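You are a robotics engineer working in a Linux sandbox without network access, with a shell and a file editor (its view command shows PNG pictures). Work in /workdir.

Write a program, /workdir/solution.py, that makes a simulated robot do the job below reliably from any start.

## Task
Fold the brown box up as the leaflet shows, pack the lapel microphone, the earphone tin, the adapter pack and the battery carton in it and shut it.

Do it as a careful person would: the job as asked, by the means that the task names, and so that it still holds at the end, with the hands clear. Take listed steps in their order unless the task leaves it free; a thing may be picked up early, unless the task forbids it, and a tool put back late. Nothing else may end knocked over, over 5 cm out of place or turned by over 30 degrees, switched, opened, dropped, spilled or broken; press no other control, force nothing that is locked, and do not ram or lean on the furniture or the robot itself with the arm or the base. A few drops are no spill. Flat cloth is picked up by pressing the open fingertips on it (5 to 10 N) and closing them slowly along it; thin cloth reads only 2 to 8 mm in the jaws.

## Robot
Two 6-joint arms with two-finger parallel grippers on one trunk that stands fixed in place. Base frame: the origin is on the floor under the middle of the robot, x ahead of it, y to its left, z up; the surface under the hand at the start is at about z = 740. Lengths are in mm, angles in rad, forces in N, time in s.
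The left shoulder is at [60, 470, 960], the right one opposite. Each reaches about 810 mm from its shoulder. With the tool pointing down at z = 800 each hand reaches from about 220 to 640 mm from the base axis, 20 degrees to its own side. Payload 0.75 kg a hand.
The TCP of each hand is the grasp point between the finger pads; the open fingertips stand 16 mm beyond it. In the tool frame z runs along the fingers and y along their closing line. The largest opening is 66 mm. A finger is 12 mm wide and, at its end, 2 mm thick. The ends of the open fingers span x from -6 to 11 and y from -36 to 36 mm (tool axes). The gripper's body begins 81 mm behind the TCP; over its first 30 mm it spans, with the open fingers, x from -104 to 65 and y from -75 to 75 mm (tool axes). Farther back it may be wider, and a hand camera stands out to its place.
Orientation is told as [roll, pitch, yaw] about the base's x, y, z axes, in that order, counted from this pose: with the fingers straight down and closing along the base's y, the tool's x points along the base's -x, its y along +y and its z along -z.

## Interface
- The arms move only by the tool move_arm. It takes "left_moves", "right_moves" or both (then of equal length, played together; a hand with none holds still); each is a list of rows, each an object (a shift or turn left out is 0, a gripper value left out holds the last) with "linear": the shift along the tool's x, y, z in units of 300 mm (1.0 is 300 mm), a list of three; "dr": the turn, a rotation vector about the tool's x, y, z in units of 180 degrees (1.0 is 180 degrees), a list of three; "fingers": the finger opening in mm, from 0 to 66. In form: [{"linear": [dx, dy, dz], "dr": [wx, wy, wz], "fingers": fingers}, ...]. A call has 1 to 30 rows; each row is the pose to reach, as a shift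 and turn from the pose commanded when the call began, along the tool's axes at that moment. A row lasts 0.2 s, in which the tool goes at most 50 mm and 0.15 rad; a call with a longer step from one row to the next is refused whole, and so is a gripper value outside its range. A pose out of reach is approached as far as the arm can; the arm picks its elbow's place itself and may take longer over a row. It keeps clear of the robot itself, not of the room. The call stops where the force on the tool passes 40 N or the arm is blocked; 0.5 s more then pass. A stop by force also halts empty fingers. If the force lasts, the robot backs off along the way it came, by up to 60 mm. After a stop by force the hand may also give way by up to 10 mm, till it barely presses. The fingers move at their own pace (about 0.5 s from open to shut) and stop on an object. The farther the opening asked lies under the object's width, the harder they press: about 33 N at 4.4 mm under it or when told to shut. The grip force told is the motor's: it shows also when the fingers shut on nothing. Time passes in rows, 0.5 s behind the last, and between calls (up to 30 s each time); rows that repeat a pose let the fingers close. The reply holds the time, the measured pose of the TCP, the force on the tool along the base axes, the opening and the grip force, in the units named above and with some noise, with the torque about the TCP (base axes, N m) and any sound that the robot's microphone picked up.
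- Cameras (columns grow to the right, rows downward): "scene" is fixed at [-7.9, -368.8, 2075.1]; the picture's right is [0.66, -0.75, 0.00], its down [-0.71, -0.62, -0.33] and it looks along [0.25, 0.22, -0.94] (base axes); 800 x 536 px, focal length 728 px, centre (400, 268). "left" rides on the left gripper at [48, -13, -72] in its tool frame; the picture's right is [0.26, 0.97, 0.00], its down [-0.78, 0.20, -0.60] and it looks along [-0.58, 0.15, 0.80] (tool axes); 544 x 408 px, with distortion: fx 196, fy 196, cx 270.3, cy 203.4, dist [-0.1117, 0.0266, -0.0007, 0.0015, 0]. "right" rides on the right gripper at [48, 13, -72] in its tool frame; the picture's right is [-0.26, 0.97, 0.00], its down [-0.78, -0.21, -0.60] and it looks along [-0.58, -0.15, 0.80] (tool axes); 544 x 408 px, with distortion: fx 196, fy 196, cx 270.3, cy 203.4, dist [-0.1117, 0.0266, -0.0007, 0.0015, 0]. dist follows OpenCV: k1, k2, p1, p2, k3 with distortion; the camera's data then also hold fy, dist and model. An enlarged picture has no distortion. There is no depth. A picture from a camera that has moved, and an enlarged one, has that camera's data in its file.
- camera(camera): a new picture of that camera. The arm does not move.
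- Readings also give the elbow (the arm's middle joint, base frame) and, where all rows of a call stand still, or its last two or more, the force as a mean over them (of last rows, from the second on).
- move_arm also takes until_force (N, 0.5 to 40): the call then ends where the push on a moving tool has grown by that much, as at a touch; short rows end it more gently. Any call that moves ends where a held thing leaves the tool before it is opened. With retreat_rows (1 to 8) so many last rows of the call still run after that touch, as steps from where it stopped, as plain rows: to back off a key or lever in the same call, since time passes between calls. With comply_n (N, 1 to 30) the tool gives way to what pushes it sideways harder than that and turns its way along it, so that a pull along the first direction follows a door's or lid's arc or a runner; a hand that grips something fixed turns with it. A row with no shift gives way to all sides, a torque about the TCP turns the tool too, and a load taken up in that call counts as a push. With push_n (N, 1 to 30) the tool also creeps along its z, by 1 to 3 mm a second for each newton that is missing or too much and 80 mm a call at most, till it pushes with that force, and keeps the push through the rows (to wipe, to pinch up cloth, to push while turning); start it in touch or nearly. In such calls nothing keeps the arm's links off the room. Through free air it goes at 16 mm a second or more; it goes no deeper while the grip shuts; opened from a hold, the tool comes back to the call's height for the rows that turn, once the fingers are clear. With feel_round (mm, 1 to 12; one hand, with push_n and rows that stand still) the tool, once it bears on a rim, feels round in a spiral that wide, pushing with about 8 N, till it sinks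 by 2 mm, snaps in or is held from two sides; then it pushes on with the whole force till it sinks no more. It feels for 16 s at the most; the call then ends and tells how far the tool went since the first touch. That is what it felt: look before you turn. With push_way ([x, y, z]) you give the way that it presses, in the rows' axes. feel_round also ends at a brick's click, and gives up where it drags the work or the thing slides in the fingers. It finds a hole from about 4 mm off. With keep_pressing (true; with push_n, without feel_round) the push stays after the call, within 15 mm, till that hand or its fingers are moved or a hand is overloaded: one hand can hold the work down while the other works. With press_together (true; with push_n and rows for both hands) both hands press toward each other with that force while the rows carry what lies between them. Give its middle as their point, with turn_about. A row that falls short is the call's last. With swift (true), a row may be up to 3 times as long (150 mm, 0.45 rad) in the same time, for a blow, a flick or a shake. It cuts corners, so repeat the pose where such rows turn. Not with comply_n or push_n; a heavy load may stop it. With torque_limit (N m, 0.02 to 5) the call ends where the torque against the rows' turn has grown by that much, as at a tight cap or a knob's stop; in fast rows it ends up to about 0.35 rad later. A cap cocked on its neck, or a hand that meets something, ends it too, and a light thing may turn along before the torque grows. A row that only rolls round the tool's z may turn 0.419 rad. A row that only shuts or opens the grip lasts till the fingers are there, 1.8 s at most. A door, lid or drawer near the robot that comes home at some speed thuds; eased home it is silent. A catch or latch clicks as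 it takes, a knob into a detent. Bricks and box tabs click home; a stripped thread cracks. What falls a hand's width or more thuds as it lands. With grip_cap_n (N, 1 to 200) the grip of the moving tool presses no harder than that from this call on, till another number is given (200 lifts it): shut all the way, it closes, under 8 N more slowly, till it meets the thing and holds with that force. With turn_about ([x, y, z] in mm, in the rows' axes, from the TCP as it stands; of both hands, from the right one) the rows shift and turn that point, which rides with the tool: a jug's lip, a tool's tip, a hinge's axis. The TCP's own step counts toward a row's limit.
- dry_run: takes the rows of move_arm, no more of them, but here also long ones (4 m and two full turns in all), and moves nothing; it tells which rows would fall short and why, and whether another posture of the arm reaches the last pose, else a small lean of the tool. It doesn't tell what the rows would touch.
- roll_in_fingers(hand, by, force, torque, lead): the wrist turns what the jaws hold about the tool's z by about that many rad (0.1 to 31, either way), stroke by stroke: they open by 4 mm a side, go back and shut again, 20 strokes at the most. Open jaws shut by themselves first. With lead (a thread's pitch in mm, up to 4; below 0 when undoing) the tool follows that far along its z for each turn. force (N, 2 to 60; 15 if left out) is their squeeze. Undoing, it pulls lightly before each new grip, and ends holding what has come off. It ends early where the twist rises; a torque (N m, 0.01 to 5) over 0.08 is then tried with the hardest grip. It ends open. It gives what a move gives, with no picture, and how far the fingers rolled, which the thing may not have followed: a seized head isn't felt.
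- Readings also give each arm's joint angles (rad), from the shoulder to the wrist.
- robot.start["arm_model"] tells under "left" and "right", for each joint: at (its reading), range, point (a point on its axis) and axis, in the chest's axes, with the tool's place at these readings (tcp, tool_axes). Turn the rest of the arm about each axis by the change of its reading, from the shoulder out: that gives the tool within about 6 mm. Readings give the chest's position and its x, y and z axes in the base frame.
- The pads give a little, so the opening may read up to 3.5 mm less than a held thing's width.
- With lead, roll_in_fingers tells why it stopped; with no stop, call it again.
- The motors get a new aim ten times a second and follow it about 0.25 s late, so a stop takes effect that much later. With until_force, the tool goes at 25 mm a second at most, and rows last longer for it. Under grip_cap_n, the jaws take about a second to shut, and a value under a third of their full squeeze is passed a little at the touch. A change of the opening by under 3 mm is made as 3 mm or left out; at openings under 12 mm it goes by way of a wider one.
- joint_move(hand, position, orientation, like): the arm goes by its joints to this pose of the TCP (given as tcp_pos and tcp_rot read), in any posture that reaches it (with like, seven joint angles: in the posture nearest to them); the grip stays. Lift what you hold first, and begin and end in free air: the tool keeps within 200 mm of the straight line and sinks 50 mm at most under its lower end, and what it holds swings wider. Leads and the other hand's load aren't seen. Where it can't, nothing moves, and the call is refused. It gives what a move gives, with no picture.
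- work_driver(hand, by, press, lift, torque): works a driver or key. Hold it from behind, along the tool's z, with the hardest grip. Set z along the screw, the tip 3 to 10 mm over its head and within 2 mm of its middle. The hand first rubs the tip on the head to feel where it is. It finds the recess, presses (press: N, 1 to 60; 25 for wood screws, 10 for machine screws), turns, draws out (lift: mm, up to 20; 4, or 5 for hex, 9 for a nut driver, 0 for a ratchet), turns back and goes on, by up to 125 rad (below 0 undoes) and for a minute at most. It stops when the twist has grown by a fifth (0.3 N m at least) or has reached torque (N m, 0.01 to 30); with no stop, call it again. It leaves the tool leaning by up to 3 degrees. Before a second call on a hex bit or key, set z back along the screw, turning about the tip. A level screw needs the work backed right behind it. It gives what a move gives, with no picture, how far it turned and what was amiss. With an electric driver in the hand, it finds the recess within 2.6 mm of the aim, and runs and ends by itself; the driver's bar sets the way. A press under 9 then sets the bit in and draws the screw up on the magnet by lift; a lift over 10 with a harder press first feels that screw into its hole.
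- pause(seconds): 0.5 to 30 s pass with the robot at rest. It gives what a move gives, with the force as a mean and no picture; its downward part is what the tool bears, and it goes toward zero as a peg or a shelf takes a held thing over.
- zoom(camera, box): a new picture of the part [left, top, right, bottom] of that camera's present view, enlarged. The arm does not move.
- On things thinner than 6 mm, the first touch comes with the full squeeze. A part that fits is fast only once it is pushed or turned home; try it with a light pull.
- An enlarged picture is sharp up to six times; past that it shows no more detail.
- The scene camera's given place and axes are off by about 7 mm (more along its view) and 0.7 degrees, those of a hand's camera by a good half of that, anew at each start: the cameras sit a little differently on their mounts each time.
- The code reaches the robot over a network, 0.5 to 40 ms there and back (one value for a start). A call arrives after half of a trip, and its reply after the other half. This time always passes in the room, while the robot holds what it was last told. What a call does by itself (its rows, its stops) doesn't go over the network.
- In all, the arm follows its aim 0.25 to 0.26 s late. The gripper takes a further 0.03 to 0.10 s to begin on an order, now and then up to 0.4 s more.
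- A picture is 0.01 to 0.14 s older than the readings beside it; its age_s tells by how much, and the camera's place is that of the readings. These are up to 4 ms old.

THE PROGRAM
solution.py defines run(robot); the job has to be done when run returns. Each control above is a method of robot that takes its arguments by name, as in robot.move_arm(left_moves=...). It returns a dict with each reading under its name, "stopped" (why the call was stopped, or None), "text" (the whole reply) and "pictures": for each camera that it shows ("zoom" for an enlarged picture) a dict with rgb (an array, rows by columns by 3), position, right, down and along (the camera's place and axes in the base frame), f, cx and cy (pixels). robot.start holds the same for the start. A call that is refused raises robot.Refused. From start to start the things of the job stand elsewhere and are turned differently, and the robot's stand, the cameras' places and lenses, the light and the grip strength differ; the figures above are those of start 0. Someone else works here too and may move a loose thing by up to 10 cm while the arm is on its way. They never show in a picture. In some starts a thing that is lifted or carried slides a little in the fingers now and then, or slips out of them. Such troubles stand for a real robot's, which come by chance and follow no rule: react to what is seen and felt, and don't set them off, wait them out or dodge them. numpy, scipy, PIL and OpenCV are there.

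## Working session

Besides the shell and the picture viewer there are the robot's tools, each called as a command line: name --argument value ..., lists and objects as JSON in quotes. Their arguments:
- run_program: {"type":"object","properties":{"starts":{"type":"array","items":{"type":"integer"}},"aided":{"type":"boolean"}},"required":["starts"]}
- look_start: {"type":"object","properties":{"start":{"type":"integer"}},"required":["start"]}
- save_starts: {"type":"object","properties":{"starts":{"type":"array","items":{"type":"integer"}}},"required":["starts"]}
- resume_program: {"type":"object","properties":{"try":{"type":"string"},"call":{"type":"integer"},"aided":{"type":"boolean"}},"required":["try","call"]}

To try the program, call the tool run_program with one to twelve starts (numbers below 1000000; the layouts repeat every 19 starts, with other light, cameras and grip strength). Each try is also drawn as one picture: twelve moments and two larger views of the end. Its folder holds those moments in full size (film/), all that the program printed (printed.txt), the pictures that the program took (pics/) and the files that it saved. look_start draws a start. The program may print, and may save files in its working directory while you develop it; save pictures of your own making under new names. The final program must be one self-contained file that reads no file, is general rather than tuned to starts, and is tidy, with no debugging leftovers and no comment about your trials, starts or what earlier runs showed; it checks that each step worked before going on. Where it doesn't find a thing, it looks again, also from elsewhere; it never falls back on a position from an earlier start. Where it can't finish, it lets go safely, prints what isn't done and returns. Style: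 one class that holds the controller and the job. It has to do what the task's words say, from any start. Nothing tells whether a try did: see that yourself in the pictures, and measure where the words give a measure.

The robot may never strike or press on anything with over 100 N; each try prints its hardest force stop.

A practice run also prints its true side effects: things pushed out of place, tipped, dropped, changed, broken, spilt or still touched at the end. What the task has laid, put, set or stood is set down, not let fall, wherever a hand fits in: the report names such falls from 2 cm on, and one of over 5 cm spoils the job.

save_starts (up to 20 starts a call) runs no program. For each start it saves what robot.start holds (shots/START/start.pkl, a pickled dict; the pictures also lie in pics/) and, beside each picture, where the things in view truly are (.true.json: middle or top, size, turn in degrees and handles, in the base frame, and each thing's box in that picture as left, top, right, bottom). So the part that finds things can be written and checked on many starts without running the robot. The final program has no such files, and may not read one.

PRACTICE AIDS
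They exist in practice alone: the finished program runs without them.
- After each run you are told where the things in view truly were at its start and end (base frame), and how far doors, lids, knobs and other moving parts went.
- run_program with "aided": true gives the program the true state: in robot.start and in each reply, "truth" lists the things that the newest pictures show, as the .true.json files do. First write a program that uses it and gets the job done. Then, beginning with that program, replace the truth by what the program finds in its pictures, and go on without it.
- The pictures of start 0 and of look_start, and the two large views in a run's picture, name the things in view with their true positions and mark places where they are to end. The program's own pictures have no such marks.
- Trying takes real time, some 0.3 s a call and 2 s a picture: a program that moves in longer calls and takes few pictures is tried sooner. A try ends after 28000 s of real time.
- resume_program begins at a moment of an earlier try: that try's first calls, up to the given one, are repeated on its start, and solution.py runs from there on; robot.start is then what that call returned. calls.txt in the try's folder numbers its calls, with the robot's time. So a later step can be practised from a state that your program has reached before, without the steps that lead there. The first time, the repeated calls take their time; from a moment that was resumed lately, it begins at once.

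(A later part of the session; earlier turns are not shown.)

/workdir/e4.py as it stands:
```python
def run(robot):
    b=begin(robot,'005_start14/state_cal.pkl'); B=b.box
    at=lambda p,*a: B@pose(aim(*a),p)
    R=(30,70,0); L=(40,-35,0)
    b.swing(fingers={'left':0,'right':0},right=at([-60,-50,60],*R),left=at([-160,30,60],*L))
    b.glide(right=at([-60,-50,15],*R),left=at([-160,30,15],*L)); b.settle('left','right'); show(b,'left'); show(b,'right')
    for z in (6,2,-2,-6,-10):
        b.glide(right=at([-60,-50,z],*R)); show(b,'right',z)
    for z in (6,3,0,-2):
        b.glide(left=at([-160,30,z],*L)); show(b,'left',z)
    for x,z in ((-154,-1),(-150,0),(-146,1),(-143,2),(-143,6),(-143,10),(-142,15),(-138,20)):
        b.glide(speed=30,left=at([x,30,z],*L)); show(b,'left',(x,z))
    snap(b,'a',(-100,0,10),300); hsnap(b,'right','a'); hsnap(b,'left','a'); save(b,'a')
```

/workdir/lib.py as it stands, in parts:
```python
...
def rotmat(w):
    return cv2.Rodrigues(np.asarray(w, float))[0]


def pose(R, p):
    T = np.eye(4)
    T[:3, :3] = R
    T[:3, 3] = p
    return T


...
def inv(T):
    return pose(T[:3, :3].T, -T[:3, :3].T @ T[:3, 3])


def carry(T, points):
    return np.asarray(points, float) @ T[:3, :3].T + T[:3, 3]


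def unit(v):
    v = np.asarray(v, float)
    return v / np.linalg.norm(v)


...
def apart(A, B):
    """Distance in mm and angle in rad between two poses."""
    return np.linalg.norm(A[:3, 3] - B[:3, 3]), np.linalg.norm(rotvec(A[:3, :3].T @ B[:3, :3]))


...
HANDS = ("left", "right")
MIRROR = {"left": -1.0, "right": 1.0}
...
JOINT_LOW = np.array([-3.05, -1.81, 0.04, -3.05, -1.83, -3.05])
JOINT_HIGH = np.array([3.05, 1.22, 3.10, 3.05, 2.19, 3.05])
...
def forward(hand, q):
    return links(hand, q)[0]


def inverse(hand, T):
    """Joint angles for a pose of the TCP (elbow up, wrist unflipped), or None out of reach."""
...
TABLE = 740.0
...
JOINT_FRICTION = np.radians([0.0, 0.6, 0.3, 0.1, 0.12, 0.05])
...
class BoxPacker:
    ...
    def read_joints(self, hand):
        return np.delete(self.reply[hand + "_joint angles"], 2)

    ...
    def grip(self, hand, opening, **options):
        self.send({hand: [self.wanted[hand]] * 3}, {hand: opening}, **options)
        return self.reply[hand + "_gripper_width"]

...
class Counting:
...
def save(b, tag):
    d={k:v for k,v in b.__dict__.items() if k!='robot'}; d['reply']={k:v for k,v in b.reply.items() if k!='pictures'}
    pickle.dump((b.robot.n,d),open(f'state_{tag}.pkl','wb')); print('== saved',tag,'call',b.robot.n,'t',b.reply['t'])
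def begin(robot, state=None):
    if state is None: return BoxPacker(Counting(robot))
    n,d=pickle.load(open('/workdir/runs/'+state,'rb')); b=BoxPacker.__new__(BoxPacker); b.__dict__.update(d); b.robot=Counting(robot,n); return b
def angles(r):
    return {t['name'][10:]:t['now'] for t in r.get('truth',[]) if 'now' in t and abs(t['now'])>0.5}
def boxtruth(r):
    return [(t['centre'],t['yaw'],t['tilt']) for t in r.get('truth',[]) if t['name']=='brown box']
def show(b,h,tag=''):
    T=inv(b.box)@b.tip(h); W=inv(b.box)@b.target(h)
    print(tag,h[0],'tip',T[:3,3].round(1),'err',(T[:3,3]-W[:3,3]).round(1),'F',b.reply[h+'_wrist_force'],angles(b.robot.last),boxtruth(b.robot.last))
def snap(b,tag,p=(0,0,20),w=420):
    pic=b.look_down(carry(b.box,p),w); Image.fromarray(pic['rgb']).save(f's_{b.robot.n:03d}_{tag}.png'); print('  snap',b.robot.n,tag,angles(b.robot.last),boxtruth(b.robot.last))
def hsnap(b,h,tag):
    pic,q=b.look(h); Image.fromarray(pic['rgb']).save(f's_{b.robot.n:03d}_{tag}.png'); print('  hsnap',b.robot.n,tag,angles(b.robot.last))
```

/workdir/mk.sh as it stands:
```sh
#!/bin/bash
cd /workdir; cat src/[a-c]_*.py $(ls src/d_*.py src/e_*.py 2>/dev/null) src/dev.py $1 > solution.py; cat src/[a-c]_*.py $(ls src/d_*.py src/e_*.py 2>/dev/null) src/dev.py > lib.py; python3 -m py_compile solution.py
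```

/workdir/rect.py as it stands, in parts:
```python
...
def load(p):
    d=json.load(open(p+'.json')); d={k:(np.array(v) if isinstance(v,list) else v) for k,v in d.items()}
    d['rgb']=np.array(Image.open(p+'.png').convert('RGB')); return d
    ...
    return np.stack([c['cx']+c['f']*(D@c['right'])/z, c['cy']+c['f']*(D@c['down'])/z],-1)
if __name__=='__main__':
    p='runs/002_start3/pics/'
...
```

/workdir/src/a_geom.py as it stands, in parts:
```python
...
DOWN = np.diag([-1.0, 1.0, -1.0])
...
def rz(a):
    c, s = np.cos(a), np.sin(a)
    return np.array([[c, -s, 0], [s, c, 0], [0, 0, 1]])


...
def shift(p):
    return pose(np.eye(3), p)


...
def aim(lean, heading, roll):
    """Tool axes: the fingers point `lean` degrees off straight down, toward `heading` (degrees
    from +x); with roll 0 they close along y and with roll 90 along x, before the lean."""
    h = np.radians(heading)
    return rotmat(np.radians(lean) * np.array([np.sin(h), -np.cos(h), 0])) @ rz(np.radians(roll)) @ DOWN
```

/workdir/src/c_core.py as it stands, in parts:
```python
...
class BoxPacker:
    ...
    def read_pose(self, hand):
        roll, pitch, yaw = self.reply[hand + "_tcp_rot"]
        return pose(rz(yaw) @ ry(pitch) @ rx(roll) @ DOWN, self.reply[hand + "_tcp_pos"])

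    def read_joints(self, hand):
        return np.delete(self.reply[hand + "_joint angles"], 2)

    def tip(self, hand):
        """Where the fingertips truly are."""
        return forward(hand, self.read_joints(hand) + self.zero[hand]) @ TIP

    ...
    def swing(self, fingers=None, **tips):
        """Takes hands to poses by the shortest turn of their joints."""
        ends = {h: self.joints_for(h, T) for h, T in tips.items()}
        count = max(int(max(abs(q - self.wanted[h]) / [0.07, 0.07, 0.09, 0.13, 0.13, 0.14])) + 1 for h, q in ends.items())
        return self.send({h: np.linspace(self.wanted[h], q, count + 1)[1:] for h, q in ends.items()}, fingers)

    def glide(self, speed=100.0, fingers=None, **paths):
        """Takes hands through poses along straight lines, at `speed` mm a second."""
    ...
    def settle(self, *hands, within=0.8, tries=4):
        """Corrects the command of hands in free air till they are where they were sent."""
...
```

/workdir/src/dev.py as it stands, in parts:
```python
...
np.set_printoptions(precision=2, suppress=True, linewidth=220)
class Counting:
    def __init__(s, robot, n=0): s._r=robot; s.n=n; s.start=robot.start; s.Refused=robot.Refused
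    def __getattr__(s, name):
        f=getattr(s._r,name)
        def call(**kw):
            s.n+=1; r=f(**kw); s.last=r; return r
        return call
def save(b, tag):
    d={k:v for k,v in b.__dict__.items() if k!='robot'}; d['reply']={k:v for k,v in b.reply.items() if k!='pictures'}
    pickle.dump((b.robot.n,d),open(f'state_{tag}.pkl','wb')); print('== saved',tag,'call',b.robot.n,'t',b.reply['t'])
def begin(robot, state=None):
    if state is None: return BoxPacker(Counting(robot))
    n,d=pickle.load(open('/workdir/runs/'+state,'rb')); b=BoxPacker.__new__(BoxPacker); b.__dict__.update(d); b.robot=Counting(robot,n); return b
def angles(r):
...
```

```bash
cd /workdir; cat > mock.py <<'EOF'
"""offline kinematic stand-in: checks reach, wrist margin and clearances of a script"""
from lib import *
import lib
from scipy.spatial import ConvexHull
import itertools
def boxv(x,y,z): return np.array(list(itertools.product(x,y,z)),float)
def hand_parts(w,hand):
    P={}
    for s in (1,-1):
        v=np.vstack([boxv((-3,8.4),(0,2),(16,)),boxv((-19,24),(5.5,25.5),(-37,)),boxv((-24,29),(7,28),(-53,)),boxv((-17,22),(7,28),(-75,))])
        P['f%+d'%s]=(v+[0,w/2,0])*[1,s,1]
    P['rail']=boxv((-22,22),(-76,76),(-99,-74)); P['body']=boxv((-28,28),(-30,30),(-200,-99))
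    P['d405']=np.vstack([boxv((-104,),(-25,25),(-128,-103)),boxv((-62,),(-25,25),(-146,-118)),boxv((-25,),(-12,12),(-125,-88))])
    c=13*MIRROR[hand]; P['cam']=np.vstack([boxv((38,65),(c-12,c+12),(-93,-68)),boxv((20,),(c-4,c+4),(-95,-88))])
    return P
def dense(v,step=7):
    H=ConvexHull(v); out=[v]
    for s in H.simplices:
        a,b,c=v[s]; n=int(max(np.linalg.norm(b-a),np.linalg.norm(c-a),np.linalg.norm(c-b))/step)+1
        out.append([a+(b-a)*i/n+(c-a)*j/n for i in range(n+1) for j in range(n+1-i)])
    p=np.vstack(out); return p[np.unique((p/(step*0.6)).round(),axis=0,return_index=True)[1]]
_c={}
def cached(w,hand):
    k=(round(w),hand)
    if k not in _c: _c[k]={n:(v,np.unique(ConvexHull(v).equations.round(5),axis=0),np.vstack([v,dense(v)])) for n,v in hand_parts(k[0],hand).items()}
    return _c[k]
def hand_gap(Tl,wl,Tr,wr):
    best=(1e9,); D=inv(Tl)@Tr
    for n,(v,E,_) in cached(wl,'left').items():
        for m,(_,_,p) in cached(wr,'right').items():
            best=min(best,((carry(D,p)@E[:,:3].T+E[:,3]).max(1).min(),n,m))
    return best
PANELS={ # parent, pivot, axis, polygon (flat box coords)
 'floor':(None,None,None,[(-96.5,-91.5),(96.5,-91.5),(96.5,91.5),(-96.5,91.5)]),
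 'front':('floor',(0,-91.6),(-1,0),[(-98,-91.6),(98,-91.6),(98,-140.5),(-98,-140.5)]),
 'top':('front',(0,-140.5),(-1,0),[(-94,-140.5),(94,-140.5),(94,-147.4),(-94,-147.4)]),
 'inner':('top',(0,-147.4),(-1,0),[(-94,-147.4),(94,-147.4),(91,-193.5),(-91,-193.5)]),
 'back':('floor',(0,91.6),(1,0),[(-97,91.6),(97,91.6),(97,140.5),(-97,140.5)]),
 'lid':('back',(0,140.5),(1,0),[(-93,140.5),(93,140.5),(93,314),(-93,314)]),
 'flap':('lid',(0,314),(1,0),[(-88,314),(88,314),(76,355.5),(-76,355.5)])}
for s,n in ((-1,'n'),(1,'f')):
    m=lambda P:[(s*x,y) for x,y in P]
    PANELS[n+'side']=('floor',(s*96.5,0),(0,-s),m([(96.5,-88.6),(145.6,-88.6),(145.6,88.6),(96.5,88.6)]))
    PANELS[n+'fear']=(n+'side',(0,-88.3),(-1,0),m([(100,-88.3),(144,-88.3),(144,-127),(134,-147),(100,-147)]))
    PANELS[n+'bear']=(n+'side',(0,88.3),(1,0),m([(100,88.3),(144,88.3),(144,126),(134,145),(100,145)]))
    PANELS[n+'wing']=('lid',(s*92,0),(0,-s),m([(92,308),(133.3,292),(133.3,192),(122.5,171.6),(109,155),(92,147.6)]))
def frames(A):
    F={}
    for n,(par,pv,ax,_) in PANELS.items():
        if par is None: F[n]=np.eye(4); continue
        p=np.r_[pv,1.4]; R=rotmat(np.radians(A.get(n,0))*np.r_[ax,0]); F[n]=F[par]@pose(R,p-R@p)
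    return F
def panel_solids(A):
    F=frames(A); return {n:carry(F[n],[(x,y,z) for x,y in PANELS[n][3] for z in (0,2.8)]) for n in PANELS}
def panel_gaps(A,T,w,hand,lim=6):
    """T: TCP pose in the box frame"""
    out={}
    for n,v in panel_solids(A).items():
        p=carry(inv(T),dense(v,4))
        for m,(_,E,_) in cached(w,hand).items():
            d=(p@E[:,:3].T+E[:,3]).max(1).min()
            if d<lim: out[n+'/'+m]=round(float(d),1)
    return out
def render(A,hands,view=(200,35),size=(420,330),scale=0.85,centre=(0,20,60),title=''):
    az,el=np.radians(view); d=-np.array([np.cos(el)*np.cos(az),np.cos(el)*np.sin(az),np.sin(el)]); r=unit(np.cross(d,[0,0,1])); dn=np.cross(d,r)
    W,H=size; im=np.full((H,W,3),235,np.uint8); zb=np.full((H,W),1e9)
    S=[(v,(200,150,90)) for v in panel_solids(A).values()]
    for h,(T,w) in hands.items(): S+=[(carry(T,v),(90,110,190) if h=='left' else (190,80,80)) for v in hand_parts(w,h).values()]
    for v,col in S:
        Hh=ConvexHull(v); q=(v-centre)@np.c_[r,dn,d]; q[:,:2]=q[:,:2]*scale+[W/2,H/2]
        for s,e in zip(Hh.simplices,Hh.equations):
            if e[:3]@d>-1e-3: continue
            m=np.zeros((H,W),np.uint8); cv2.fillConvexPoly(m,np.round(q[s,:2]*16).astype(np.int32),1,shift=4); ii,jj=np.nonzero(m)
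            co=np.linalg.lstsq(np.c_[q[s,:2],np.ones(3)],q[s,2],rcond=None)[0]; z=np.clip(co[0]*jj+co[1]*ii+co[2],q[s,2].min(),q[s,2].max()); k=z<zb[ii,jj]
            zb[ii[k],jj[k]]=z[k]; im[ii[k],jj[k]]=np.array(col)*(0.55+0.45*abs(e[:3]@unit([0.3,0.5,0.8])))
    cv2.putText(im,title,(4,14),0,0.45,(0,0,0)); return im
class Mock:
    Refused=Exception
    def __init__(s,b):
        s.b=b; s.cmd={h:b.command[h].copy() for h in HANDS}; s.w={h:b.reply[h+'_gripper_width'] for h in HANDS}; s.start=b.reply; s.trace=[]; s.k=0
    def move_arm(s,left_moves=None,right_moves=None,**kw):
        M={h:m for h,m in (('left',left_moves),('right',right_moves)) if m}; c0=dict(s.cmd); s.k+=1
        for i in range(len(next(iter(M.values())))):
            for h,m in M.items():
                s.cmd[h]=c0[h]@pose(rotmat(np.array(m[i]['dr'])*np.pi),np.array(m[i]['linear'])*300); s.w[h]=m[i].get('fingers',s.w[h])
            s.trace.append((s.k,dict(s.cmd),dict(s.w)))
        r={'stopped':None,'text':'','t':0}
        for h in HANDS:
            q=inverse(h,s.cmd[h]); r[h+'_joint angles']=np.insert(q,2,0); r[h+'_gripper_width']=s.w[h]; r[h+'_wrist_force']=[0,0,0]
        return r
    def report(s):
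        W={}
        def low(k,v,info):
            if k not in W or v<W[k][0]: W[k]=(round(float(v),1),info)
        for k,cmd,w in s.trace:
            T={}
            for h in HANDS:
                q=inverse(h,cmd[h]); T[h]=forward(h,q+s.b.zero[h]); low(h+' q5',np.degrees(q[4]),k); low(h+' lim',np.degrees(min((q-JOINT_LOW).min(),(JOINT_HIGH-q).min())),k); low(h+' elbow',np.degrees(q[2])-11.3,k)
                for n,(v,_,_) in cached(w[h],h).items():
                    p=carry(T[h],v)
                    if n[0]!='f': low(h+' table',p[:,2].min()-TABLE,(k,n))
                    low(h+' stand',np.maximum(p[:,0]-170,p[:,2]-835).min(),(k,n))
            if apart(T['left'],T['right'])[0]<350: g=hand_gap(T['left'],w['left'],T['right'],w['right']); low('hands',g[0],(k,)+g[1:])
        print('MOCK',W)
if __name__=='__main__':
    import sys
    ns={}; src=open(sys.argv[1]).read(); ns.update(vars(lib)); keep={}
    def mbegin(robot,state=None):
        n,d=pickle.load(open('/workdir/runs/'+state,'rb')); b=BoxPacker.__new__(BoxPacker); b.__dict__.update(d)
        for h in HANDS: b.droop[h]=np.zeros(6); b.command[h]=forward(h,b.wanted[h])
        lib.JOINT_FRICTION[:]=0; keep['m']=Mock(b); b.robot=Counting(keep['m'],n); print('RESUME',state.split('/')[0],n); return b
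    nop=lambda *a,**k:None
    ns.update(begin=mbegin,snap=nop,hsnap=nop,save=nop,show=nop); exec(src,ns)
    try: ns['run'](None)
    finally: keep['m'].report()
EOF
sed -i 's/L=(40,-35,0)/L=(27,0,0)/' e4.py; ./mk.sh e4.py; python3 mock.py e4.py
```

```text
RESUME 005_start14 31
MOCK {'left q5': (34.1, 12), 'left lim': (35.3, 16), 'left elbow': (95.4, 20), 'left stand': (-8.1, (12, 'cam')), 'left table': (44.5, (12, 'cam')), 'right q5': (10.5, 20), 'right lim': (28.5, 20), 'right elbow': (86.7, 8), 'right stand': (103.7, (20, 'cam')), 'right table': (28.9, (20, 'rail')), 'hands': (26.6, (16, 'rail', 'cam'))}
```

```bash
cd /workdir; sed -i 's/p\[:,0\]-170/p[:,0]-180/' mock.py; sed -i 's/L=(27,0,0)/L=(20,-75,0)/; s/R=(30,70,0)/R=(27,100,0)/' e4.py; ./mk.sh e4.py; python3 mock.py e4.py
```

```text
RESUME 005_start14 31
MOCK {'left q5': (18.1, 11), 'left lim': (38.6, 15), 'left elbow': (99.2, 19), 'left stand': (18.9, (11, 'cam')), 'left table': (55.7, (11, 'rail')), 'right q5': (30.3, 7), 'right lim': (24.9, 7), 'right elbow': (77.6, 7), 'right stand': (119.2, (1, 'cam')), 'right table': (34.3, (19, 'rail')), 'hands': (43.5, (1, 'rail', 'cam'))}
```

resume_program --try "005_start14" --call 31 --aided true

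```text
start 14: the program ran to its end; ended at 80 s after 26 calls; force stops 0; side effects: kit box is still touched; picture: runs/007_start14/film.png
truly, at the start (base frame, mm): brown box middle [427.0, 28.0, 741.0], turned -6.0 degrees; lapel microphone middle [560.0, -266.0, 754.0], turned -80.0 degrees; brown box inside top [427.0, 30.0, 743.0], turned -6.0 degrees; earphone tin middle [480.0, -276.0, 754.0], turned -83.0 degrees; adapter pack middle [405.0, -284.0, 754.0], turned -86.0 degrees; battery carton middle [339.0, -292.0, 753.0], turned -79.0 degrees; goods tray middle [453.0, -279.0, 745.0], turned -83.0 degrees; brown box left side middle [307.0, 42.0, 741.0], turned to 0.0 degrees (shut 90.0, open 0.0); brown box left front ear middle [294.0, -75.0, 741.0], turned to -0.0 degrees (shut 90.0, open 0.0); brown box front wall middle [414.0, -87.0, 741.0], turned to -0.0 degrees (shut 90.0, open 0.0); brown box inner wall middle [408.0, -142.0, 741.0], turned to 0.0 degrees (shut 90.0, open 0.0); brown box wall top middle [411.0, -115.0, 741.0], turned to -0.0 degrees (shut 90.0, open 0.0); brown box left back ear middle [320.0, 157.0, 741.0], turned to 0.0 degrees (shut 90.0, open 0.0); brown box back wall middle [440.0, 144.0, 741.0], turned to -0.0 degrees (shut 90.0, open 0.0); brown box right side middle [548.0, 14.0, 741.0], turned to 0.0 degrees (shut 90.0, open 0.0); brown box right front ear middle [534.0, -102.0, 741.0], turned to -0.0 degrees (shut 90.0, open 0.0)
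truly, at the end (base frame, mm): brown box middle [430.0, 31.0, 741.0], turned -7.0 degrees; lapel microphone middle [560.0, -266.0, 754.0], turned -80.0 degrees; brown box inside top [431.0, 33.0, 743.0], turned -7.0 degrees; earphone tin middle [480.0, -276.0, 754.0], turned -83.0 degrees; adapter pack middle [405.0, -284.0, 754.0], turned -86.0 degrees; battery carton middle [339.0, -292.0, 753.0], turned -79.0 degrees; brown box left side middle [310.0, 46.0, 741.0], turned to 0.0 degrees (shut 90.0, open 0.0); brown box front wall middle [417.0, -84.0, 741.0], turned to 0.0 degrees (shut 90.0, open 0.0); brown box left front ear middle [296.0, -71.0, 742.0], turned to 0.0 degrees (shut 90.0, open 0.0); brown box left back ear middle [324.0, 161.0, 742.0], turned to 0.0 degrees (shut 90.0, open 0.0); brown box wall top middle [413.0, -112.0, 742.0], turned to -0.0 degrees (shut 90.0, open 0.0); brown box inner wall middle [410.0, -139.0, 742.0], turned to -0.0 degrees (shut 90.0, open 0.0); brown box back wall middle [444.0, 147.0, 741.0], turned to 0.0 degrees (shut 90.0, open 0.0); brown box right side middle [551.0, 17.0, 741.0], turned to 0.0 degrees (shut 90.0, open 0.0); brown box right front ear middle [537.0, -100.0, 742.0], turned to 0.0 degrees (shut 90.0, open 0.0); brown box left lid wing middle [347.0, 273.0, 742.0], turned to 0.0 degrees (shut 90.0, open 0.0)
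truly, parts that move: brown box left side turns from 90 (shut) to 0 (open) degrees: 0 at the start, 0 to 0 on the way, 0 at the end; brown box left front ear turns from 90 (shut) to 0 (open) degrees: -0 at the start, -0 to -0 on the way, 0 at the end; brown box front wall turns from 90 (shut) to 0 (open) degrees: -0 at the start, -0 to -0 on the way, 0 at the end; brown box inner wall turns from 90 (shut) to 0 (open) degrees: 0 at the start, 0 to 0 on the way, -0 at the end; brown box wall top turns from 90 (shut) to 0 (open) degrees: -0 at the start, -0 to -0 on the way, -0 at the end; brown box left back ear turns from 90 (shut) to 0 (open) degrees: 0 at the start, 0 to 0 on the way, 0 at the end; brown box back wall turns from 90 (shut) to 0 (open) degrees: -0 at the start, -0 to -0 on the way, 0 at the end; brown box right side turns from 90 (shut) to 0 (open) degrees: 0 at the start, 0 to 0 on the way, 0 at the end
 l tip [-158.5   31.1   14.6] err [ 1.5  1.1 -0.4] F [-0.7, 1.4, -6.7] {} [([427.0, 28.0, 741.0], -6.0, 0)]
 r tip [-59.8 -50.7  13.6] err [ 0.2 -0.7 -1.4] F [2.0, 1.5, -4.6] {} [([427.0, 28.0, 741.0], -6.0, 0)]
6 r tip [-58.6 -46.8  11.2] err [1.4 3.2 5.2] F [-3.5, -4.7, 3.0] {} [([427.0, 28.0, 741.0], -6.0, 0)]
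2 r tip [-58.7 -46.6   7.6] err [1.3 3.4 5.6] F [-2.9, -2.7, 3.7] {} [([427.0, 28.0, 741.0], -6.0, 0)]
-2 r tip [-58.9 -46.9   4.3] err [1.1 3.1 6.3] F [-3.4, -4.3, 4.1] {} [([427.0, 28.0, 741.0], -6.0, 0)]
-6 r tip [-58.8 -46.2   2.9] err [1.2 3.8 8.9] F [-5.4, -6.8, 7.1] {} [([428.0, 29.0, 742.0], -6.0, 0)]
-10 r tip [-57.5 -43.7   3.3] err [ 2.5  6.3 13.3] F [-4.0, -5.6, 11.0] {} [([429.0, 31.0, 741.0], -7.0, 0)]
6 l tip [-158.8   27.9    5.9] err [ 1.2 -2.1 -0.1] F [-1.2, 3.2, 4.1] {} [([429.0, 31.0, 741.0], -7.0, 0)]
3 l tip [-158.7   28.4    3.1] err [ 1.3 -1.6  0.1] F [-3.1, 3.8, 3.1] {} [([429.0, 31.0, 741.0], -7.0, 0)]
0 l tip [-159.    28.7    1.6] err [ 1.  -1.3  1.6] F [-3.7, 6.5, 7.9] {} [([429.0, 31.0, 741.0], -7.0, 0)]
-2 l tip [-159.    28.7    1.6] err [ 1.  -1.3  3.6] F [-7.2, 11.2, 11.5] {} [([429.0, 31.0, 741.0], -7.0, 0)]
(-154, -1) l tip [-158.8   28.4    1.7] err [-4.8 -1.6  2.7] F [-9.6, 14.1, 13.6] {} [([429.0, 31.0, 741.0], -7.0, 0)]
(-150, 0) l tip [-157.2   27.4    1.7] err [-7.2 -2.6  1.7] F [-7.8, 8.5, 3.9] {} [([429.0, 31.0, 741.0], -7.0, 0)]
(-146, 1) l tip [-148.9   28.7    1.6] err [-2.9 -1.3  0.6] F [-5.8, 6.2, 2.1] {} [([430.0, 31.0, 741.0], -7.0, 0)]
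(-143, 2) l tip [-148.1   27.2    2.9] err [-5.1 -2.8  0.9] F [-8.0, 6.1, 3.0] {} [([430.0, 31.0, 741.0], -7.0, 0)]
(-143, 6) l tip [-147.5   29.     4.2] err [-4.5 -1.  -1.8] F [1.2, -1.1, -6.0] {} [([430.0, 31.0, 741.0], -7.0, 0)]
(-143, 10) l tip [-142.9   29.1   10.3] err [ 0.1 -0.9  0.3] F [2.0, -2.8, -6.5] {} [([430.0, 31.0, 741.0], -7.0, 0)]
(-142, 15) l tip [-143.4   30.2   14.8] err [-1.4  0.2 -0.2] F [-0.4, 0.6, -6.0] {} [([430.0, 31.0, 741.0], -7.0, 0)]
(-138, 20) l tip [-139.8   30.4   18. ] err [-1.8  0.4 -2. ] F [-1.6, 0.3, -6.4] {} [([430.0, 31.0, 741.0], -7.0, 0)]
  snap 55 a {} [([430.0, 31.0, 741.0], -7.0, 0)]
  hsnap 56 a {}
  hsnap 57 a {}
== saved a call 57 t 80.0
```

```bash
cd /workdir; python3 - <<'EOF'
import re
p='src/c_core.py'; s=open(p).read()
s=s.replace('''        return np.delete(self.reply[hand + "_joint angles"], 2)
''','''        told = np.delete(self.reply[hand + "_joint angles"], 2)
        finer = inverse(hand, self.read_pose(hand))
        return finer if finer is not None and abs(finer - told).max() < 0.01 else told
''')
open(p,'w').write(s)
p='src/a_geom.py'; s=open(p).read()
s+='''def hold(lean_x, lean_y, roll):
    """Tool axes: upright and rolled, then with the fingers leant toward +x and +y (degrees)."""
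    z = unit([np.tan(np.radians(lean_x)), np.tan(np.radians(lean_y)), -1])
    level = rz(np.radians(roll))[:, 0]
    y = unit(np.cross(level, z))
    return np.column_stack([np.cross(y, z), y, z])


'''
open(p,'w').write(s)
p='mock.py'; s=open(p).read()
s=s.replace("r[h+'_wrist_force']=[0,0,0]","r[h+'_wrist_force']=[0,0,0]; r[h+'_tcp_pos']=s.cmd[h][:3,3]; r[h+'_tcp_rot']=Rotation.from_matrix(s.cmd[h][:3,:3]@DOWN).as_euler('xyz')")
open(p,'w').write(s)
EOF
python3 -c "
exec(open('src/a_geom.py').read()); print(hold(0,0,0), hold(15,-20,-90).round(2), aim(0,0,-90).round(2))"
cat > e4.py <<'EOF'
def run(robot):
    b=begin(robot,'005_start14/state_cal.pkl'); B=b.box
    R=aim(27,100,0); L=hold(15,-20,-90)
    at=lambda p,R,off=0: B@pose(R,p)@shift([0,off,0])
    b.swing(fingers={'left':66,'right':0},right=at([-50,-60,60],R),left=at([-155,40,60],L,33))
    b.glide(right=at([-50,-60,15],R),left=at([-155,40,15],L,33)); b.settle('left','right')
    b.glide(speed=30,right=at([-50,-60,-8],R),left=at([-155,40,0],L,33)); show(b,'right')
    def sh(t):
        T=inv(B)@b.tip('left')@shift([0,-33,0]); print(t,T[:3,3].round(1),b.reply['left_wrist_force'],angles(b.reply),boxtruth(b.reply))
    for x,z in ((-150,1),(-143,1),(-136,1),(-135,6),(-135,11),(-134,16),(-132,21),(-128,24)):
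        b.glide(speed=30,left=at([x,40,z],L,33)); sh((x,z))
    snap(b,'a',(-100,0,10),300); hsnap(b,'right','a'); hsnap(b,'left','a'); save(b,'a')
    for top in (45,70,90,110,130):
        arc=lambda a:at([-96.5-36*np.cos(np.radians(a)),40,1.4+36*np.sin(np.radians(a))],L,33)
        b.glide(speed=60,left=[arc(a) for a in range(40,top+1,5)]); sh(top)
        b.glide(speed=60,left=[arc(a) for a in range(top,14,-5)]); sh('back')
EOF
./mk.sh e4.py; python3 mock.py e4.py 2>&1 | tail -2
```

```text
[[-1. -0.  0.]
 [ 0.  1.  0.]
 [-0.  0. -1.]] [[ 0.09  0.97  0.24]
 [ 0.94  0.   -0.33]
 [-0.32  0.26 -0.91]] [[-0.  1.  0.]
 [ 1.  0.  0.]
 [ 0.  0. -1.]]
back [-131.3   40.    10.7] [0, 0, 0] {} []
MOCK {'left q5': (10.6, 3), 'left lim': (37.7, 20), 'left elbow': (89.6, 20), 'left stand': (26.0, (2, 'rail')), 'left table': (58.6, (3, 'cam')), 'right q5': (30.9, 3), 'right lim': (25.6, 22), 'right elbow': (78.4, 3), 'right stand': (127.9, (1, 'cam')), 'right table': (36.3, (22, 'rail')), 'hands': (56.2, (13, 'd405', 'rail'))}
```

resume_program --try "005_start14" --call 31 --aided true

```text
start 14: the program ran to its end; ended at 108 s after 29 calls; force stops 0; side effects: kit box is still touched; picture: runs/008_start14/film.png
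truly, at the start (base frame, mm): brown box middle [427.0, 28.0, 741.0], turned -6.0 degrees; lapel microphone middle [560.0, -266.0, 754.0], turned -80.0 degrees; brown box inside top [427.0, 30.0, 743.0], turned -6.0 degrees; earphone tin middle [480.0, -276.0, 754.0], turned -83.0 degrees; adapter pack middle [405.0, -284.0, 754.0], turned -86.0 degrees; battery carton middle [339.0, -292.0, 753.0], turned -79.0 degrees; goods tray middle [453.0, -279.0, 745.0], turned -83.0 degrees; brown box left side middle [307.0, 42.0, 741.0], turned to 0.0 degrees (shut 90.0, open 0.0); brown box left front ear middle [294.0, -75.0, 741.0], turned to -0.0 degrees (shut 90.0, open 0.0); brown box front wall middle [414.0, -87.0, 741.0], turned to -0.0 degrees (shut 90.0, open 0.0); brown box inner wall middle [408.0, -142.0, 741.0], turned to 0.0 degrees (shut 90.0, open 0.0); brown box wall top middle [411.0, -115.0, 741.0], turned to -0.0 degrees (shut 90.0, open 0.0); brown box left back ear middle [320.0, 157.0, 741.0], turned to 0.0 degrees (shut 90.0, open 0.0); brown box back wall middle [440.0, 144.0, 741.0], turned to -0.0 degrees (shut 90.0, open 0.0); brown box right side middle [548.0, 14.0, 741.0], turned to 0.0 degrees (shut 90.0, open 0.0); brown box right front ear middle [534.0, -102.0, 741.0], turned to -0.0 degrees (shut 90.0, open 0.0)
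truly, at the end (base frame, mm): brown box middle [435.0, 30.0, 741.0], turned -8.0 degrees; lapel microphone middle [560.0, -266.0, 754.0], turned -80.0 degrees; brown box inside top [435.0, 31.0, 743.0], turned -8.0 degrees; earphone tin middle [480.0, -276.0, 754.0], turned -83.0 degrees; adapter pack middle [405.0, -284.0, 754.0], turned -86.0 degrees; battery carton middle [339.0, -292.0, 753.0], turned -79.0 degrees; brown box left side middle [315.0, 48.0, 742.0], turned to 1.1 degrees (shut 90.0, open 0.0); brown box front wall middle [418.0, -85.0, 742.0], turned to 0.0 degrees (shut 90.0, open 0.0); brown box left back ear middle [332.0, 162.0, 742.0], turned to 0.0 degrees (shut 90.0, open 0.0); brown box left front ear middle [298.0, -69.0, 742.0], turned to 0.0 degrees (shut 90.0, open 0.0); brown box wall top middle [414.0, -113.0, 742.0], turned to -0.0 degrees (shut 90.0, open 0.0); brown box inner wall middle [410.0, -140.0, 742.0], turned to -0.0 degrees (shut 90.0, open 0.0); brown box back wall middle [452.0, 145.0, 741.0], turned to 0.0 degrees (shut 90.0, open 0.0); brown box right front ear middle [537.0, -104.0, 742.0], turned to 0.0 degrees (shut 90.0, open 0.0); brown box right side middle [555.0, 12.0, 742.0], turned to 0.0 degrees (shut 90.0, open 0.0); brown box left lid wing middle [359.0, 274.0, 742.0], turned to 0.0 degrees (shut 90.0, open 0.0)
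truly, parts that move: brown box left side turns from 90 (shut) to 0 (open) degrees: 0 at the start, 0 to 2.7 on the way, 1.1 at the end; brown box left front ear turns from 90 (shut) to 0 (open) degrees: -0 at the start, -0 to -0 on the way, 0 at the end; brown box front wall turns from 90 (shut) to 0 (open) degrees: -0 at the start, -0 to -0 on the way, 0 at the end; brown box inner wall turns from 90 (shut) to 0 (open) degrees: 0 at the start, 0 to 0 on the way, -0 at the end; brown box wall top turns from 90 (shut) to 0 (open) degrees: -0 at the start, -0 to -0 on the way, -0 at the end; brown box left back ear turns from 90 (shut) to 0 (open) degrees: 0 at the start, 0 to 0 on the way, 0 at the end; brown box back wall turns from 90 (shut) to 0 (open) degrees: -0 at the start, -0 to -0 on the way, 0 at the end; brown box right side turns from 90 (shut) to 0 (open) degrees: 0 at the start, 0 to 0 on the way, 0 at the end
 r tip [-48.3 -56.6   3. ] err [ 1.7  3.4 11. ] F [-6.1, -8.6, 12.1] {} [([429.0, 31.0, 741.0], -6.0, 0)]
(-150, 1) [-151.6   38.1    3.2] [-4.4, 5.0, 2.1] {} [([429.0, 31.0, 741.0], -6.0, 0)]
(-143, 1) [-146.8   38.3    3.2] [-9.5, 10.4, 9.0] {} [([429.0, 31.0, 741.0], -6.0, 0)]
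(-136, 1) [-144.8   37.2    3.1] [-10.9, 9.4, 8.7] {} [([429.0, 31.0, 741.0], -7.0, 0)]
(-135, 6) [-138.5   39.9    4.5] [-5.8, 5.4, -3.1] {'left side': 1.3} [([434.0, 29.0, 741.0], -8.0, 0)]
(-135, 11) [-138.1   40.     6.8] [-1.5, 0.7, -7.8] {'left side': 2.7} [([435.0, 29.0, 741.0], -8.0, 0)]
(-134, 16) [-133.1   40.3   14.7] [-0.9, 0.4, -6.1] {'left side': 1.2} [([435.0, 29.0, 741.0], -8.0, 0)]
(-132, 21) [-130.8   39.    19.9] [-0.9, 0.4, -5.9] {'left side': 1.2} [([435.0, 29.0, 741.0], -8.0, 0)]
(-128, 24) [-126.6   38.8   23.5] [-0.8, 0.0, -6.0] {'left side': 1.2} [([435.0, 29.0, 741.0], -8.0, 0)]
  snap 47 a {'left side': 1.2} [([435.0, 29.0, 741.0], -8.0, 0)]
  hsnap 48 a {'left side': 1.2}
  hsnap 49 a {'left side': 1.2}
== saved a call 49 t 74.4
45 [-122.1   38.7   26.8] [0.0, -0.7, -3.6] {'left side': 1.2} [([435.0, 29.0, 741.0], -8.0, 0)]
back [-128.    40.1   13.8] [1.4, -1.4, 4.2] {'left side': 1.2} [([435.0, 29.0, 741.0], -8.0, 0)]
70 [-108.7   40.8   35.2] [-4.5, 3.4, -0.7] {'left side': 1.2} [([435.0, 29.0, 741.0], -8.0, 0)]
back [-127.9   40.5   12.7] [0.8, -0.6, 2.9] {'left side': 1.2} [([435.0, 29.0, 741.0], -8.0, 0)]
90 [-97.   39.4  39.4] [-5.6, 6.2, 1.7] {'left side': 1.2} [([435.0, 29.0, 741.0], -8.0, 0)]
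back [-127.3   39.9   13.5] [1.7, -2.3, 3.1] {'left side': 1.2} [([435.0, 29.0, 741.0], -8.0, 0)]
110 [-84.3  39.2  36.2] [-7.1, 6.1, 1.3] {'left side': 1.2} [([435.0, 30.0, 741.0], -8.0, 0)]
back [-128.    40.3   13.7] [1.7, -1.7, 3.7] {'left side': 1.2} [([435.0, 30.0, 741.0], -8.0, 0)]
130 [-74.5  39.8  30.6] [-5.2, 5.3, 3.1] {'left side': 1.1} [([435.0, 30.0, 741.0], -8.0, 0)]
back [-127.5   39.6   14.6] [0.8, -1.6, 3.8] {'left side': 1.1} [([435.0, 30.0, 741.0], -8.0, 0)]
```

```bash
cd /workdir; cat > e4.py <<'EOF'
def run(robot):
    b=begin(robot,'005_start14/state_cal.pkl'); B=b.box
    R=hold(0,35,90); L=hold(20,-22,-90); y=20
    at=lambda p,R,off=0: B@pose(R,p)@shift([0,off,0])
    b.swing(fingers={'left':66,'right':0},right=at([0,-25,60],R),left=at([-155,y,60],L,33))
    b.glide(right=at([0,-25,15],R),left=at([-155,y,15],L,33)); b.settle('left','right')
    b.glide(speed=30,right=at([0,-25,-8],R),left=at([-155,y,1],L,33)); show(b,'right')
    def sh(t):
        T=inv(B)@b.tip('left')@shift([0,-33,0]); print(t,T[:3,3].round(1),b.reply['left_wrist_force'],b.reply['right_wrist_force'],angles(b.reply),boxtruth(b.reply))
    for x,z in ((-140,2),(-132,2),(-130,5),(-130,9),(-130,13),(-129,17),(-128,21),(-126,25)):
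        b.glide(speed=30,left=at([x,y,z],L,33),right=at([-8,-25,-8],R)); sh((x,z))
    snap(b,'a',(-100,0,10),300); save(b,'a')
    arc=lambda a:at([-96.5-34*np.cos(np.radians(a)),y,1.4+34*np.sin(np.radians(a))],L,33)
    b.glide(left=at([-132,y,12],L,33),right=at([0,-25,-8],R)); sh('under')
    for top in (45,70,90,110,130):
        b.glide(speed=60,left=[arc(a) for a in range(20,top+1,5)]); sh(top)
        b.glide(speed=60,left=[arc(a) for a in range(top,14,-5)]); sh('back')
EOF
./mk.sh e4.py; python3 mock.py e4.py 2>&1 | tail -1
```

```text
MOCK {'left q5': (6.5, 3), 'left lim': (37.4, 22), 'left elbow': (90.5, 22), 'left stand': (15.6, (2, 'rail')), 'left table': (56.7, (3, 'cam')), 'right q5': (26.3, 11), 'right lim': (20.0, 24), 'right elbow': (69.9, 3), 'right stand': (148.4, (11, 'rail')), 'right table': (25.0, (24, 'cam')), 'hands': (26.7, (23, 'f+1', 'd405'))}
```

```bash
cd /workdir; sed -i 's/L=hold(20,-22,-90)/L=hold(20,-12,-90)/; s/-25,/-32,/g' e4.py; ./mk.sh e4.py; python3 mock.py e4.py 2>&1 | tail -1
```

```text
MOCK {'left q5': (20.9, 3), 'left lim': (35.4, 23), 'left elbow': (84.2, 23), 'left stand': (12.8, (3, 'rail')), 'left table': (65.6, (3, 'rail')), 'right q5': (25.9, 4), 'right lim': (20.8, 3), 'right elbow': (71.7, 3), 'right stand': (147.5, (4, 'rail')), 'right table': (25.0, (24, 'cam')), 'hands': (21.9, (17, 'f+1', 'd405'))}
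```

resume_program --try "005_start14" --call 31 --aided true

```text
start 14: the program ran to its end; ended at 113 s after 29 calls; force stops 0; side effects: kit box is still touched; picture: runs/009_start14/film.png
truly, at the start (base frame, mm): brown box middle [427.0, 28.0, 741.0], turned -6.0 degrees; lapel microphone middle [560.0, -266.0, 754.0], turned -80.0 degrees; brown box inside top [427.0, 30.0, 743.0], turned -6.0 degrees; earphone tin middle [480.0, -276.0, 754.0], turned -83.0 degrees; adapter pack middle [405.0, -284.0, 754.0], turned -86.0 degrees; battery carton middle [339.0, -292.0, 753.0], turned -79.0 degrees; goods tray middle [453.0, -279.0, 745.0], turned -83.0 degrees; brown box left side middle [307.0, 42.0, 741.0], turned to 0.0 degrees (shut 90.0, open 0.0); brown box left front ear middle [294.0, -75.0, 741.0], turned to -0.0 degrees (shut 90.0, open 0.0); brown box front wall middle [414.0, -87.0, 741.0], turned to -0.0 degrees (shut 90.0, open 0.0); brown box inner wall middle [408.0, -142.0, 741.0], turned to 0.0 degrees (shut 90.0, open 0.0); brown box wall top middle [411.0, -115.0, 741.0], turned to -0.0 degrees (shut 90.0, open 0.0); brown box left back ear middle [320.0, 157.0, 741.0], turned to 0.0 degrees (shut 90.0, open 0.0); brown box back wall middle [440.0, 144.0, 741.0], turned to -0.0 degrees (shut 90.0, open 0.0); brown box right side middle [548.0, 14.0, 741.0], turned to 0.0 degrees (shut 90.0, open 0.0); brown box right front ear middle [534.0, -102.0, 741.0], turned to -0.0 degrees (shut 90.0, open 0.0)
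truly, at the end (base frame, mm): brown box middle [431.0, 32.0, 741.0], turned -6.0 degrees; lapel microphone middle [560.0, -266.0, 754.0], turned -80.0 degrees; brown box inside top [431.0, 34.0, 743.0], turned -6.0 degrees; earphone tin middle [480.0, -276.0, 754.0], turned -83.0 degrees; adapter pack middle [405.0, -284.0, 754.0], turned -86.0 degrees; brown box left side middle [311.0, 46.0, 741.0], turned to 0.0 degrees (shut 90.0, open 0.0); brown box front wall middle [418.0, -83.0, 742.0], turned to 0.0 degrees (shut 90.0, open 0.0); brown box wall top middle [415.0, -111.0, 742.0], turned to -0.0 degrees (shut 90.0, open 0.0); brown box left back ear middle [324.0, 161.0, 742.0], turned to 0.0 degrees (shut 90.0, open 0.0); brown box right side middle [551.0, 19.0, 742.0], turned to 0.0 degrees (shut 90.0, open 0.0); brown box inner wall middle [412.0, -138.0, 742.0], turned to -0.0 degrees (shut 90.0, open 0.0); brown box left front ear middle [298.0, -71.0, 742.0], turned to 0.0 degrees (shut 90.0, open 0.0); brown box right front ear middle [538.0, -98.0, 742.0], turned to 0.0 degrees (shut 90.0, open 0.0); brown box back wall middle [444.0, 148.0, 741.0], turned to 0.0 degrees (shut 90.0, open 0.0); brown box right back ear middle [564.0, 134.0, 742.0], turned to 0.0 degrees (shut 90.0, open 0.0); brown box left lid wing middle [347.0, 274.0, 742.0], turned to 0.0 degrees (shut 90.0, open 0.0)
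truly, parts that move: brown box left side turns from 90 (shut) to 0 (open) degrees: 0 at the start, 0 to 0 on the way, 0 at the end; brown box left front ear turns from 90 (shut) to 0 (open) degrees: -0 at the start, -0 to -0 on the way, 0 at the end; brown box front wall turns from 90 (shut) to 0 (open) degrees: -0 at the start, -0 to -0 on the way, 0 at the end; brown box inner wall turns from 90 (shut) to 0 (open) degrees: 0 at the start, 0 to 0 on the way, -0 at the end; brown box wall top turns from 90 (shut) to 0 (open) degrees: -0 at the start, -0 to -0 on the way, -0 at the end; brown box left back ear turns from 90 (shut) to 0 (open) degrees: 0 at the start, 0 to 0.1 on the way, 0 at the end; brown box back wall turns from 90 (shut) to 0 (open) degrees: -0 at the start, -0 to -0 on the way, 0 at the end; brown box right side turns from 90 (shut) to 0 (open) degrees: 0 at the start, 0 to 0 on the way, 0 at the end
 r tip [  2.4 -27.7   6.4] err [ 2.4  4.3 14.4] F [-6.1, -7.1, 11.6] {} [([429.0, 31.0, 741.0], -6.0, 0)]
(-140, 2) [-144.5   17.1    4.7] [-6.0, 8.0, 4.7] [7.4, 6.8, 1.4] {} [([429.0, 30.0, 741.0], -6.0, 0)]
(-132, 2) [-142.6   15.1    5.4] [-8.8, 8.5, 6.1] [6.2, 5.4, 1.7] {} [([429.0, 30.0, 741.0], -6.0, 0)]
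(-130, 5) [-131.5   19.9    6.5] [1.0, -1.2, -3.9] [5.8, 5.5, 1.4] {} [([429.0, 30.0, 741.0], -7.0, 0)]
(-130, 9) [-131.3   19.4    8. ] [-0.6, 0.7, -6.2] [5.1, 4.4, 1.1] {} [([429.0, 29.0, 741.0], -7.0, 0)]
(-130, 13) [-130.9   19.2   12.1] [0.8, 0.0, -5.7] [4.7, 4.0, 1.4] {} [([429.0, 29.0, 741.0], -7.0, 0)]
(-129, 17) [-131.1   19.7   15.4] [-0.7, -0.3, -6.0] [5.8, 4.1, 1.0] {} [([429.0, 29.0, 741.0], -7.0, 0)]
(-128, 21) [-129.6   19.6   19.8] [0.2, -0.3, -5.9] [4.8, 3.6, 1.4] {} [([429.0, 29.0, 741.0], -7.0, 0)]
(-126, 25) [-128.4   18.5   23.1] [0.6, 1.3, -6.0] [5.2, 3.5, 1.0] {} [([429.0, 29.0, 741.0], -7.0, 0)]
  snap 47 a {} [([429.0, 29.0, 741.0], -7.0, 0)]
== saved a call 47 t 75.0
under [-129.1   19.9   14.7] [-0.3, -0.7, 1.1] [-9.3, -9.4, 13.7] {} [([430.0, 31.0, 741.0], -6.0, 0)]
45 [-123.4   19.2   24.3] [-0.6, -0.2, -6.5] [-7.1, -7.8, 11.4] {} [([430.0, 31.0, 741.0], -6.0, 0)]
back [-128.7   19.9   13. ] [-0.7, 2.5, 1.8] [-6.7, -6.8, 10.9] {} [([430.0, 31.0, 741.0], -6.0, 0)]
70 [-111.8   19.2   31.9] [-1.8, 3.5, -2.1] [-5.6, -6.4, 10.8] {} [([431.0, 32.0, 741.0], -6.0, 0)]
back [-127.8   20.2   13.9] [0.7, -1.0, 4.3] [-5.2, -6.5, 10.3] {} [([431.0, 32.0, 741.0], -6.0, 0)]
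90 [-99.1  19.3  37.5] [-3.1, 6.0, 2.1] [-4.6, -4.7, 10.5] {} [([431.0, 32.0, 741.0], -6.0, 0)]
back [-128.6   19.8   13.5] [2.4, -2.0, 3.0] [-3.7, -4.8, 11.1] {} [([431.0, 32.0, 741.0], -6.0, 0)]
110 [-87.   17.9  36.1] [-5.4, 6.3, 1.7] [-3.4, -5.0, 10.5] {} [([431.0, 32.0, 741.0], -6.0, 0)]
back [-127.6   19.4   13.4] [1.8, -1.7, 3.4] [-3.9, -3.7, 11.6] {} [([431.0, 32.0, 741.0], -6.0, 0)]
130 [-75.6  16.9  29.7] [-5.3, 3.8, 2.9] [-3.7, -3.2, 9.8] {} [([431.0, 32.0, 741.0], -6.0, 0)]
back [-128.6   18.6   13.7] [0.9, -1.5, 3.5] [-3.0, -3.0, 9.9] {} [([431.0, 32.0, 741.0], -6.0, 0)]
```

```bash
cd /workdir; python3 - <<'EOF'
p='src/dev.py'; s=open(p).read()
s=s.replace("s.n+=1; r=f(**kw); s.last=r; return r","""s.n+=1; r=f(**kw); s.last=r
            if name=='move_arm' and OWNER: LOG.append((s.n,{h:OWNER[0].command[h].copy() for h in HANDS},{k:v for k,v in r.items() if k not in('text','pictures')}))
            return r""")
s=s.replace("class Counting:","LOG=[]; OWNER=[]\nclass Counting:")
s=s.replace("    pickle.dump((b.robot.n,d)","    pickle.dump(LOG,open('log.pkl','wb'))\n    pickle.dump((b.robot.n,d)")
s=s.replace("    if state is None: return BoxPacker(Counting(robot))","    if state is None: OWNER.append(BoxPacker(Counting(robot))); return OWNER[0]")
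s=s.replace("b.robot=Counting(robot,n); return b","b.robot=Counting(robot,n); OWNER.append(b); return b")
s+='''
PIV={'left side':(-96.5,0),'left back ear':(-121.9,88.3),'back wall':(0,91.6),'left front ear':(-121.9,-88.3),'front wall':(0,-91.6),'left lid wing':(-92,227.3),'right lid wing':(92,227.3),'wall top':(0,-140.5),'lid':(0,140.5),'inner wall':(0,-147.4),'right side':(96.5,0),'right front ear':(121.9,-88.3),'right back ear':(121.9,88.3),'lid flap':(0,314)}
def true_box(r):
    T={t['name']:t for t in r['truth']}; A=[(0,0)]; Q=[T['brown box']['centre'][:2]]
    for k,v in PIV.items():
        t=T.get('brown box '+k)
        if t and abs(t['pivot'][2]-741.5)<1.6 and abs(np.hypot(*np.subtract(t['pivot'][:2],Q[0]))-np.hypot(*v))<2: A.append(v); Q.append(t['pivot'][:2])
    A=np.array(A,float); Q=np.array(Q,float); a=A-A.mean(0); q=Q-Q.mean(0)
    th=np.arctan2((a[:,0]*q[:,1]-a[:,1]*q[:,0]).sum(),(a*q).sum()) if len(A)>2 else np.radians(T['brown box']['yaw'])
    return pose(rz(th),np.r_[Q.mean(0)-rz(th)[:2,:2]@A.mean(0),TABLE])
'''
open(p,'w').write(s)
EOF
cat > e4.py <<'EOF'
def run(robot):
    b=begin(robot,'005_start14/state_cal.pkl')
    live=robot is not None
    if live: snap(b,'0'); C=b.box@inv(true_box(b.robot.last))
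    R=hold(0,35,90); y=20
    at=lambda p,R,off=0: b.box@pose(R,p)@shift([0,off,0])
    def sh(t):
        B=C@true_box(b.reply) if live else b.box
        T=inv(B)@b.tip('left')@shift([0,-33,0]); print(t,T[:3,3].round(1),b.reply['left_wrist_force'],b.reply['right_wrist_force'],angles(b.reply),(inv(b.box)@B)[:2,3].round(0))
    L=hold(20,0,-90)
    b.swing(fingers={'left':66,'right':0},right=at([0,-40,60],R),left=at([-155,y,60],L,33))
    for over,slow in ((18,True),(26,False),(32,False)):
        b.glide(right=at([0,-40,15],R),left=at([-155,y,15],L,33)); b.settle('left','right')
        b.glide(speed=30,right=at([0,-40,-16],R),left=at([-153,y,-5],L,33)); sh('down')
        x=-146+over
        b.glide(speed=30,left=at([x,y,-4],L,33),right=at([-6,-40,-16],R)); sh('push')
        for z in ((-1,2,5,8,11,15,20) if slow else (20,)):
            b.glide(speed=100,left=at([x,y,z],L,33)); sh(z)
        if live and angles(b.reply).get('left side',0)>8: break
        b.glide(right=at([0,-40,15],R),left=at([-155,y,25],L,33))
        if live: b.box=C@true_box(b.reply)
    snap(b,'a',(-100,0,10),300); save(b,'a')
    if live and angles(b.reply).get('left side',0)<8: return
    arc=lambda a:at([-96.5-34*np.cos(np.radians(a)),y,1.4+34*np.sin(np.radians(a))],L,33)
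    b.glide(left=at([-155,y,15],L,33)); sh('off')
    b.glide(left=[at([-155,y,0],L,33),at([-135,y,0],L,33)]); sh('under')
    for top in (45,70,90,110,130):
        b.glide(speed=60,left=[arc(a) for a in range(20,top+1,5)]); sh(top)
        b.glide(speed=60,left=[arc(a) for a in range(top,14,-5)]); sh('back')
    save(b,'b')
EOF
./mk.sh e4.py; python3 mock.py e4.py 2>&1 | tail -1
```

```text
MOCK {'left q5': (37.1, 3), 'left lim': (30.7, 20), 'left elbow': (74.8, 35), 'left stand': (10.9, (24, 'rail')), 'left table': (64.9, (19, 'rail')), 'right q5': (25.3, 4), 'right lim': (20.6, 3), 'right elbow': (73.4, 3), 'right stand': (148.5, (4, 'rail')), 'right table': (17.0, (21, 'cam')), 'hands': (16.5, (21, 'rail', 'd405'))}
```

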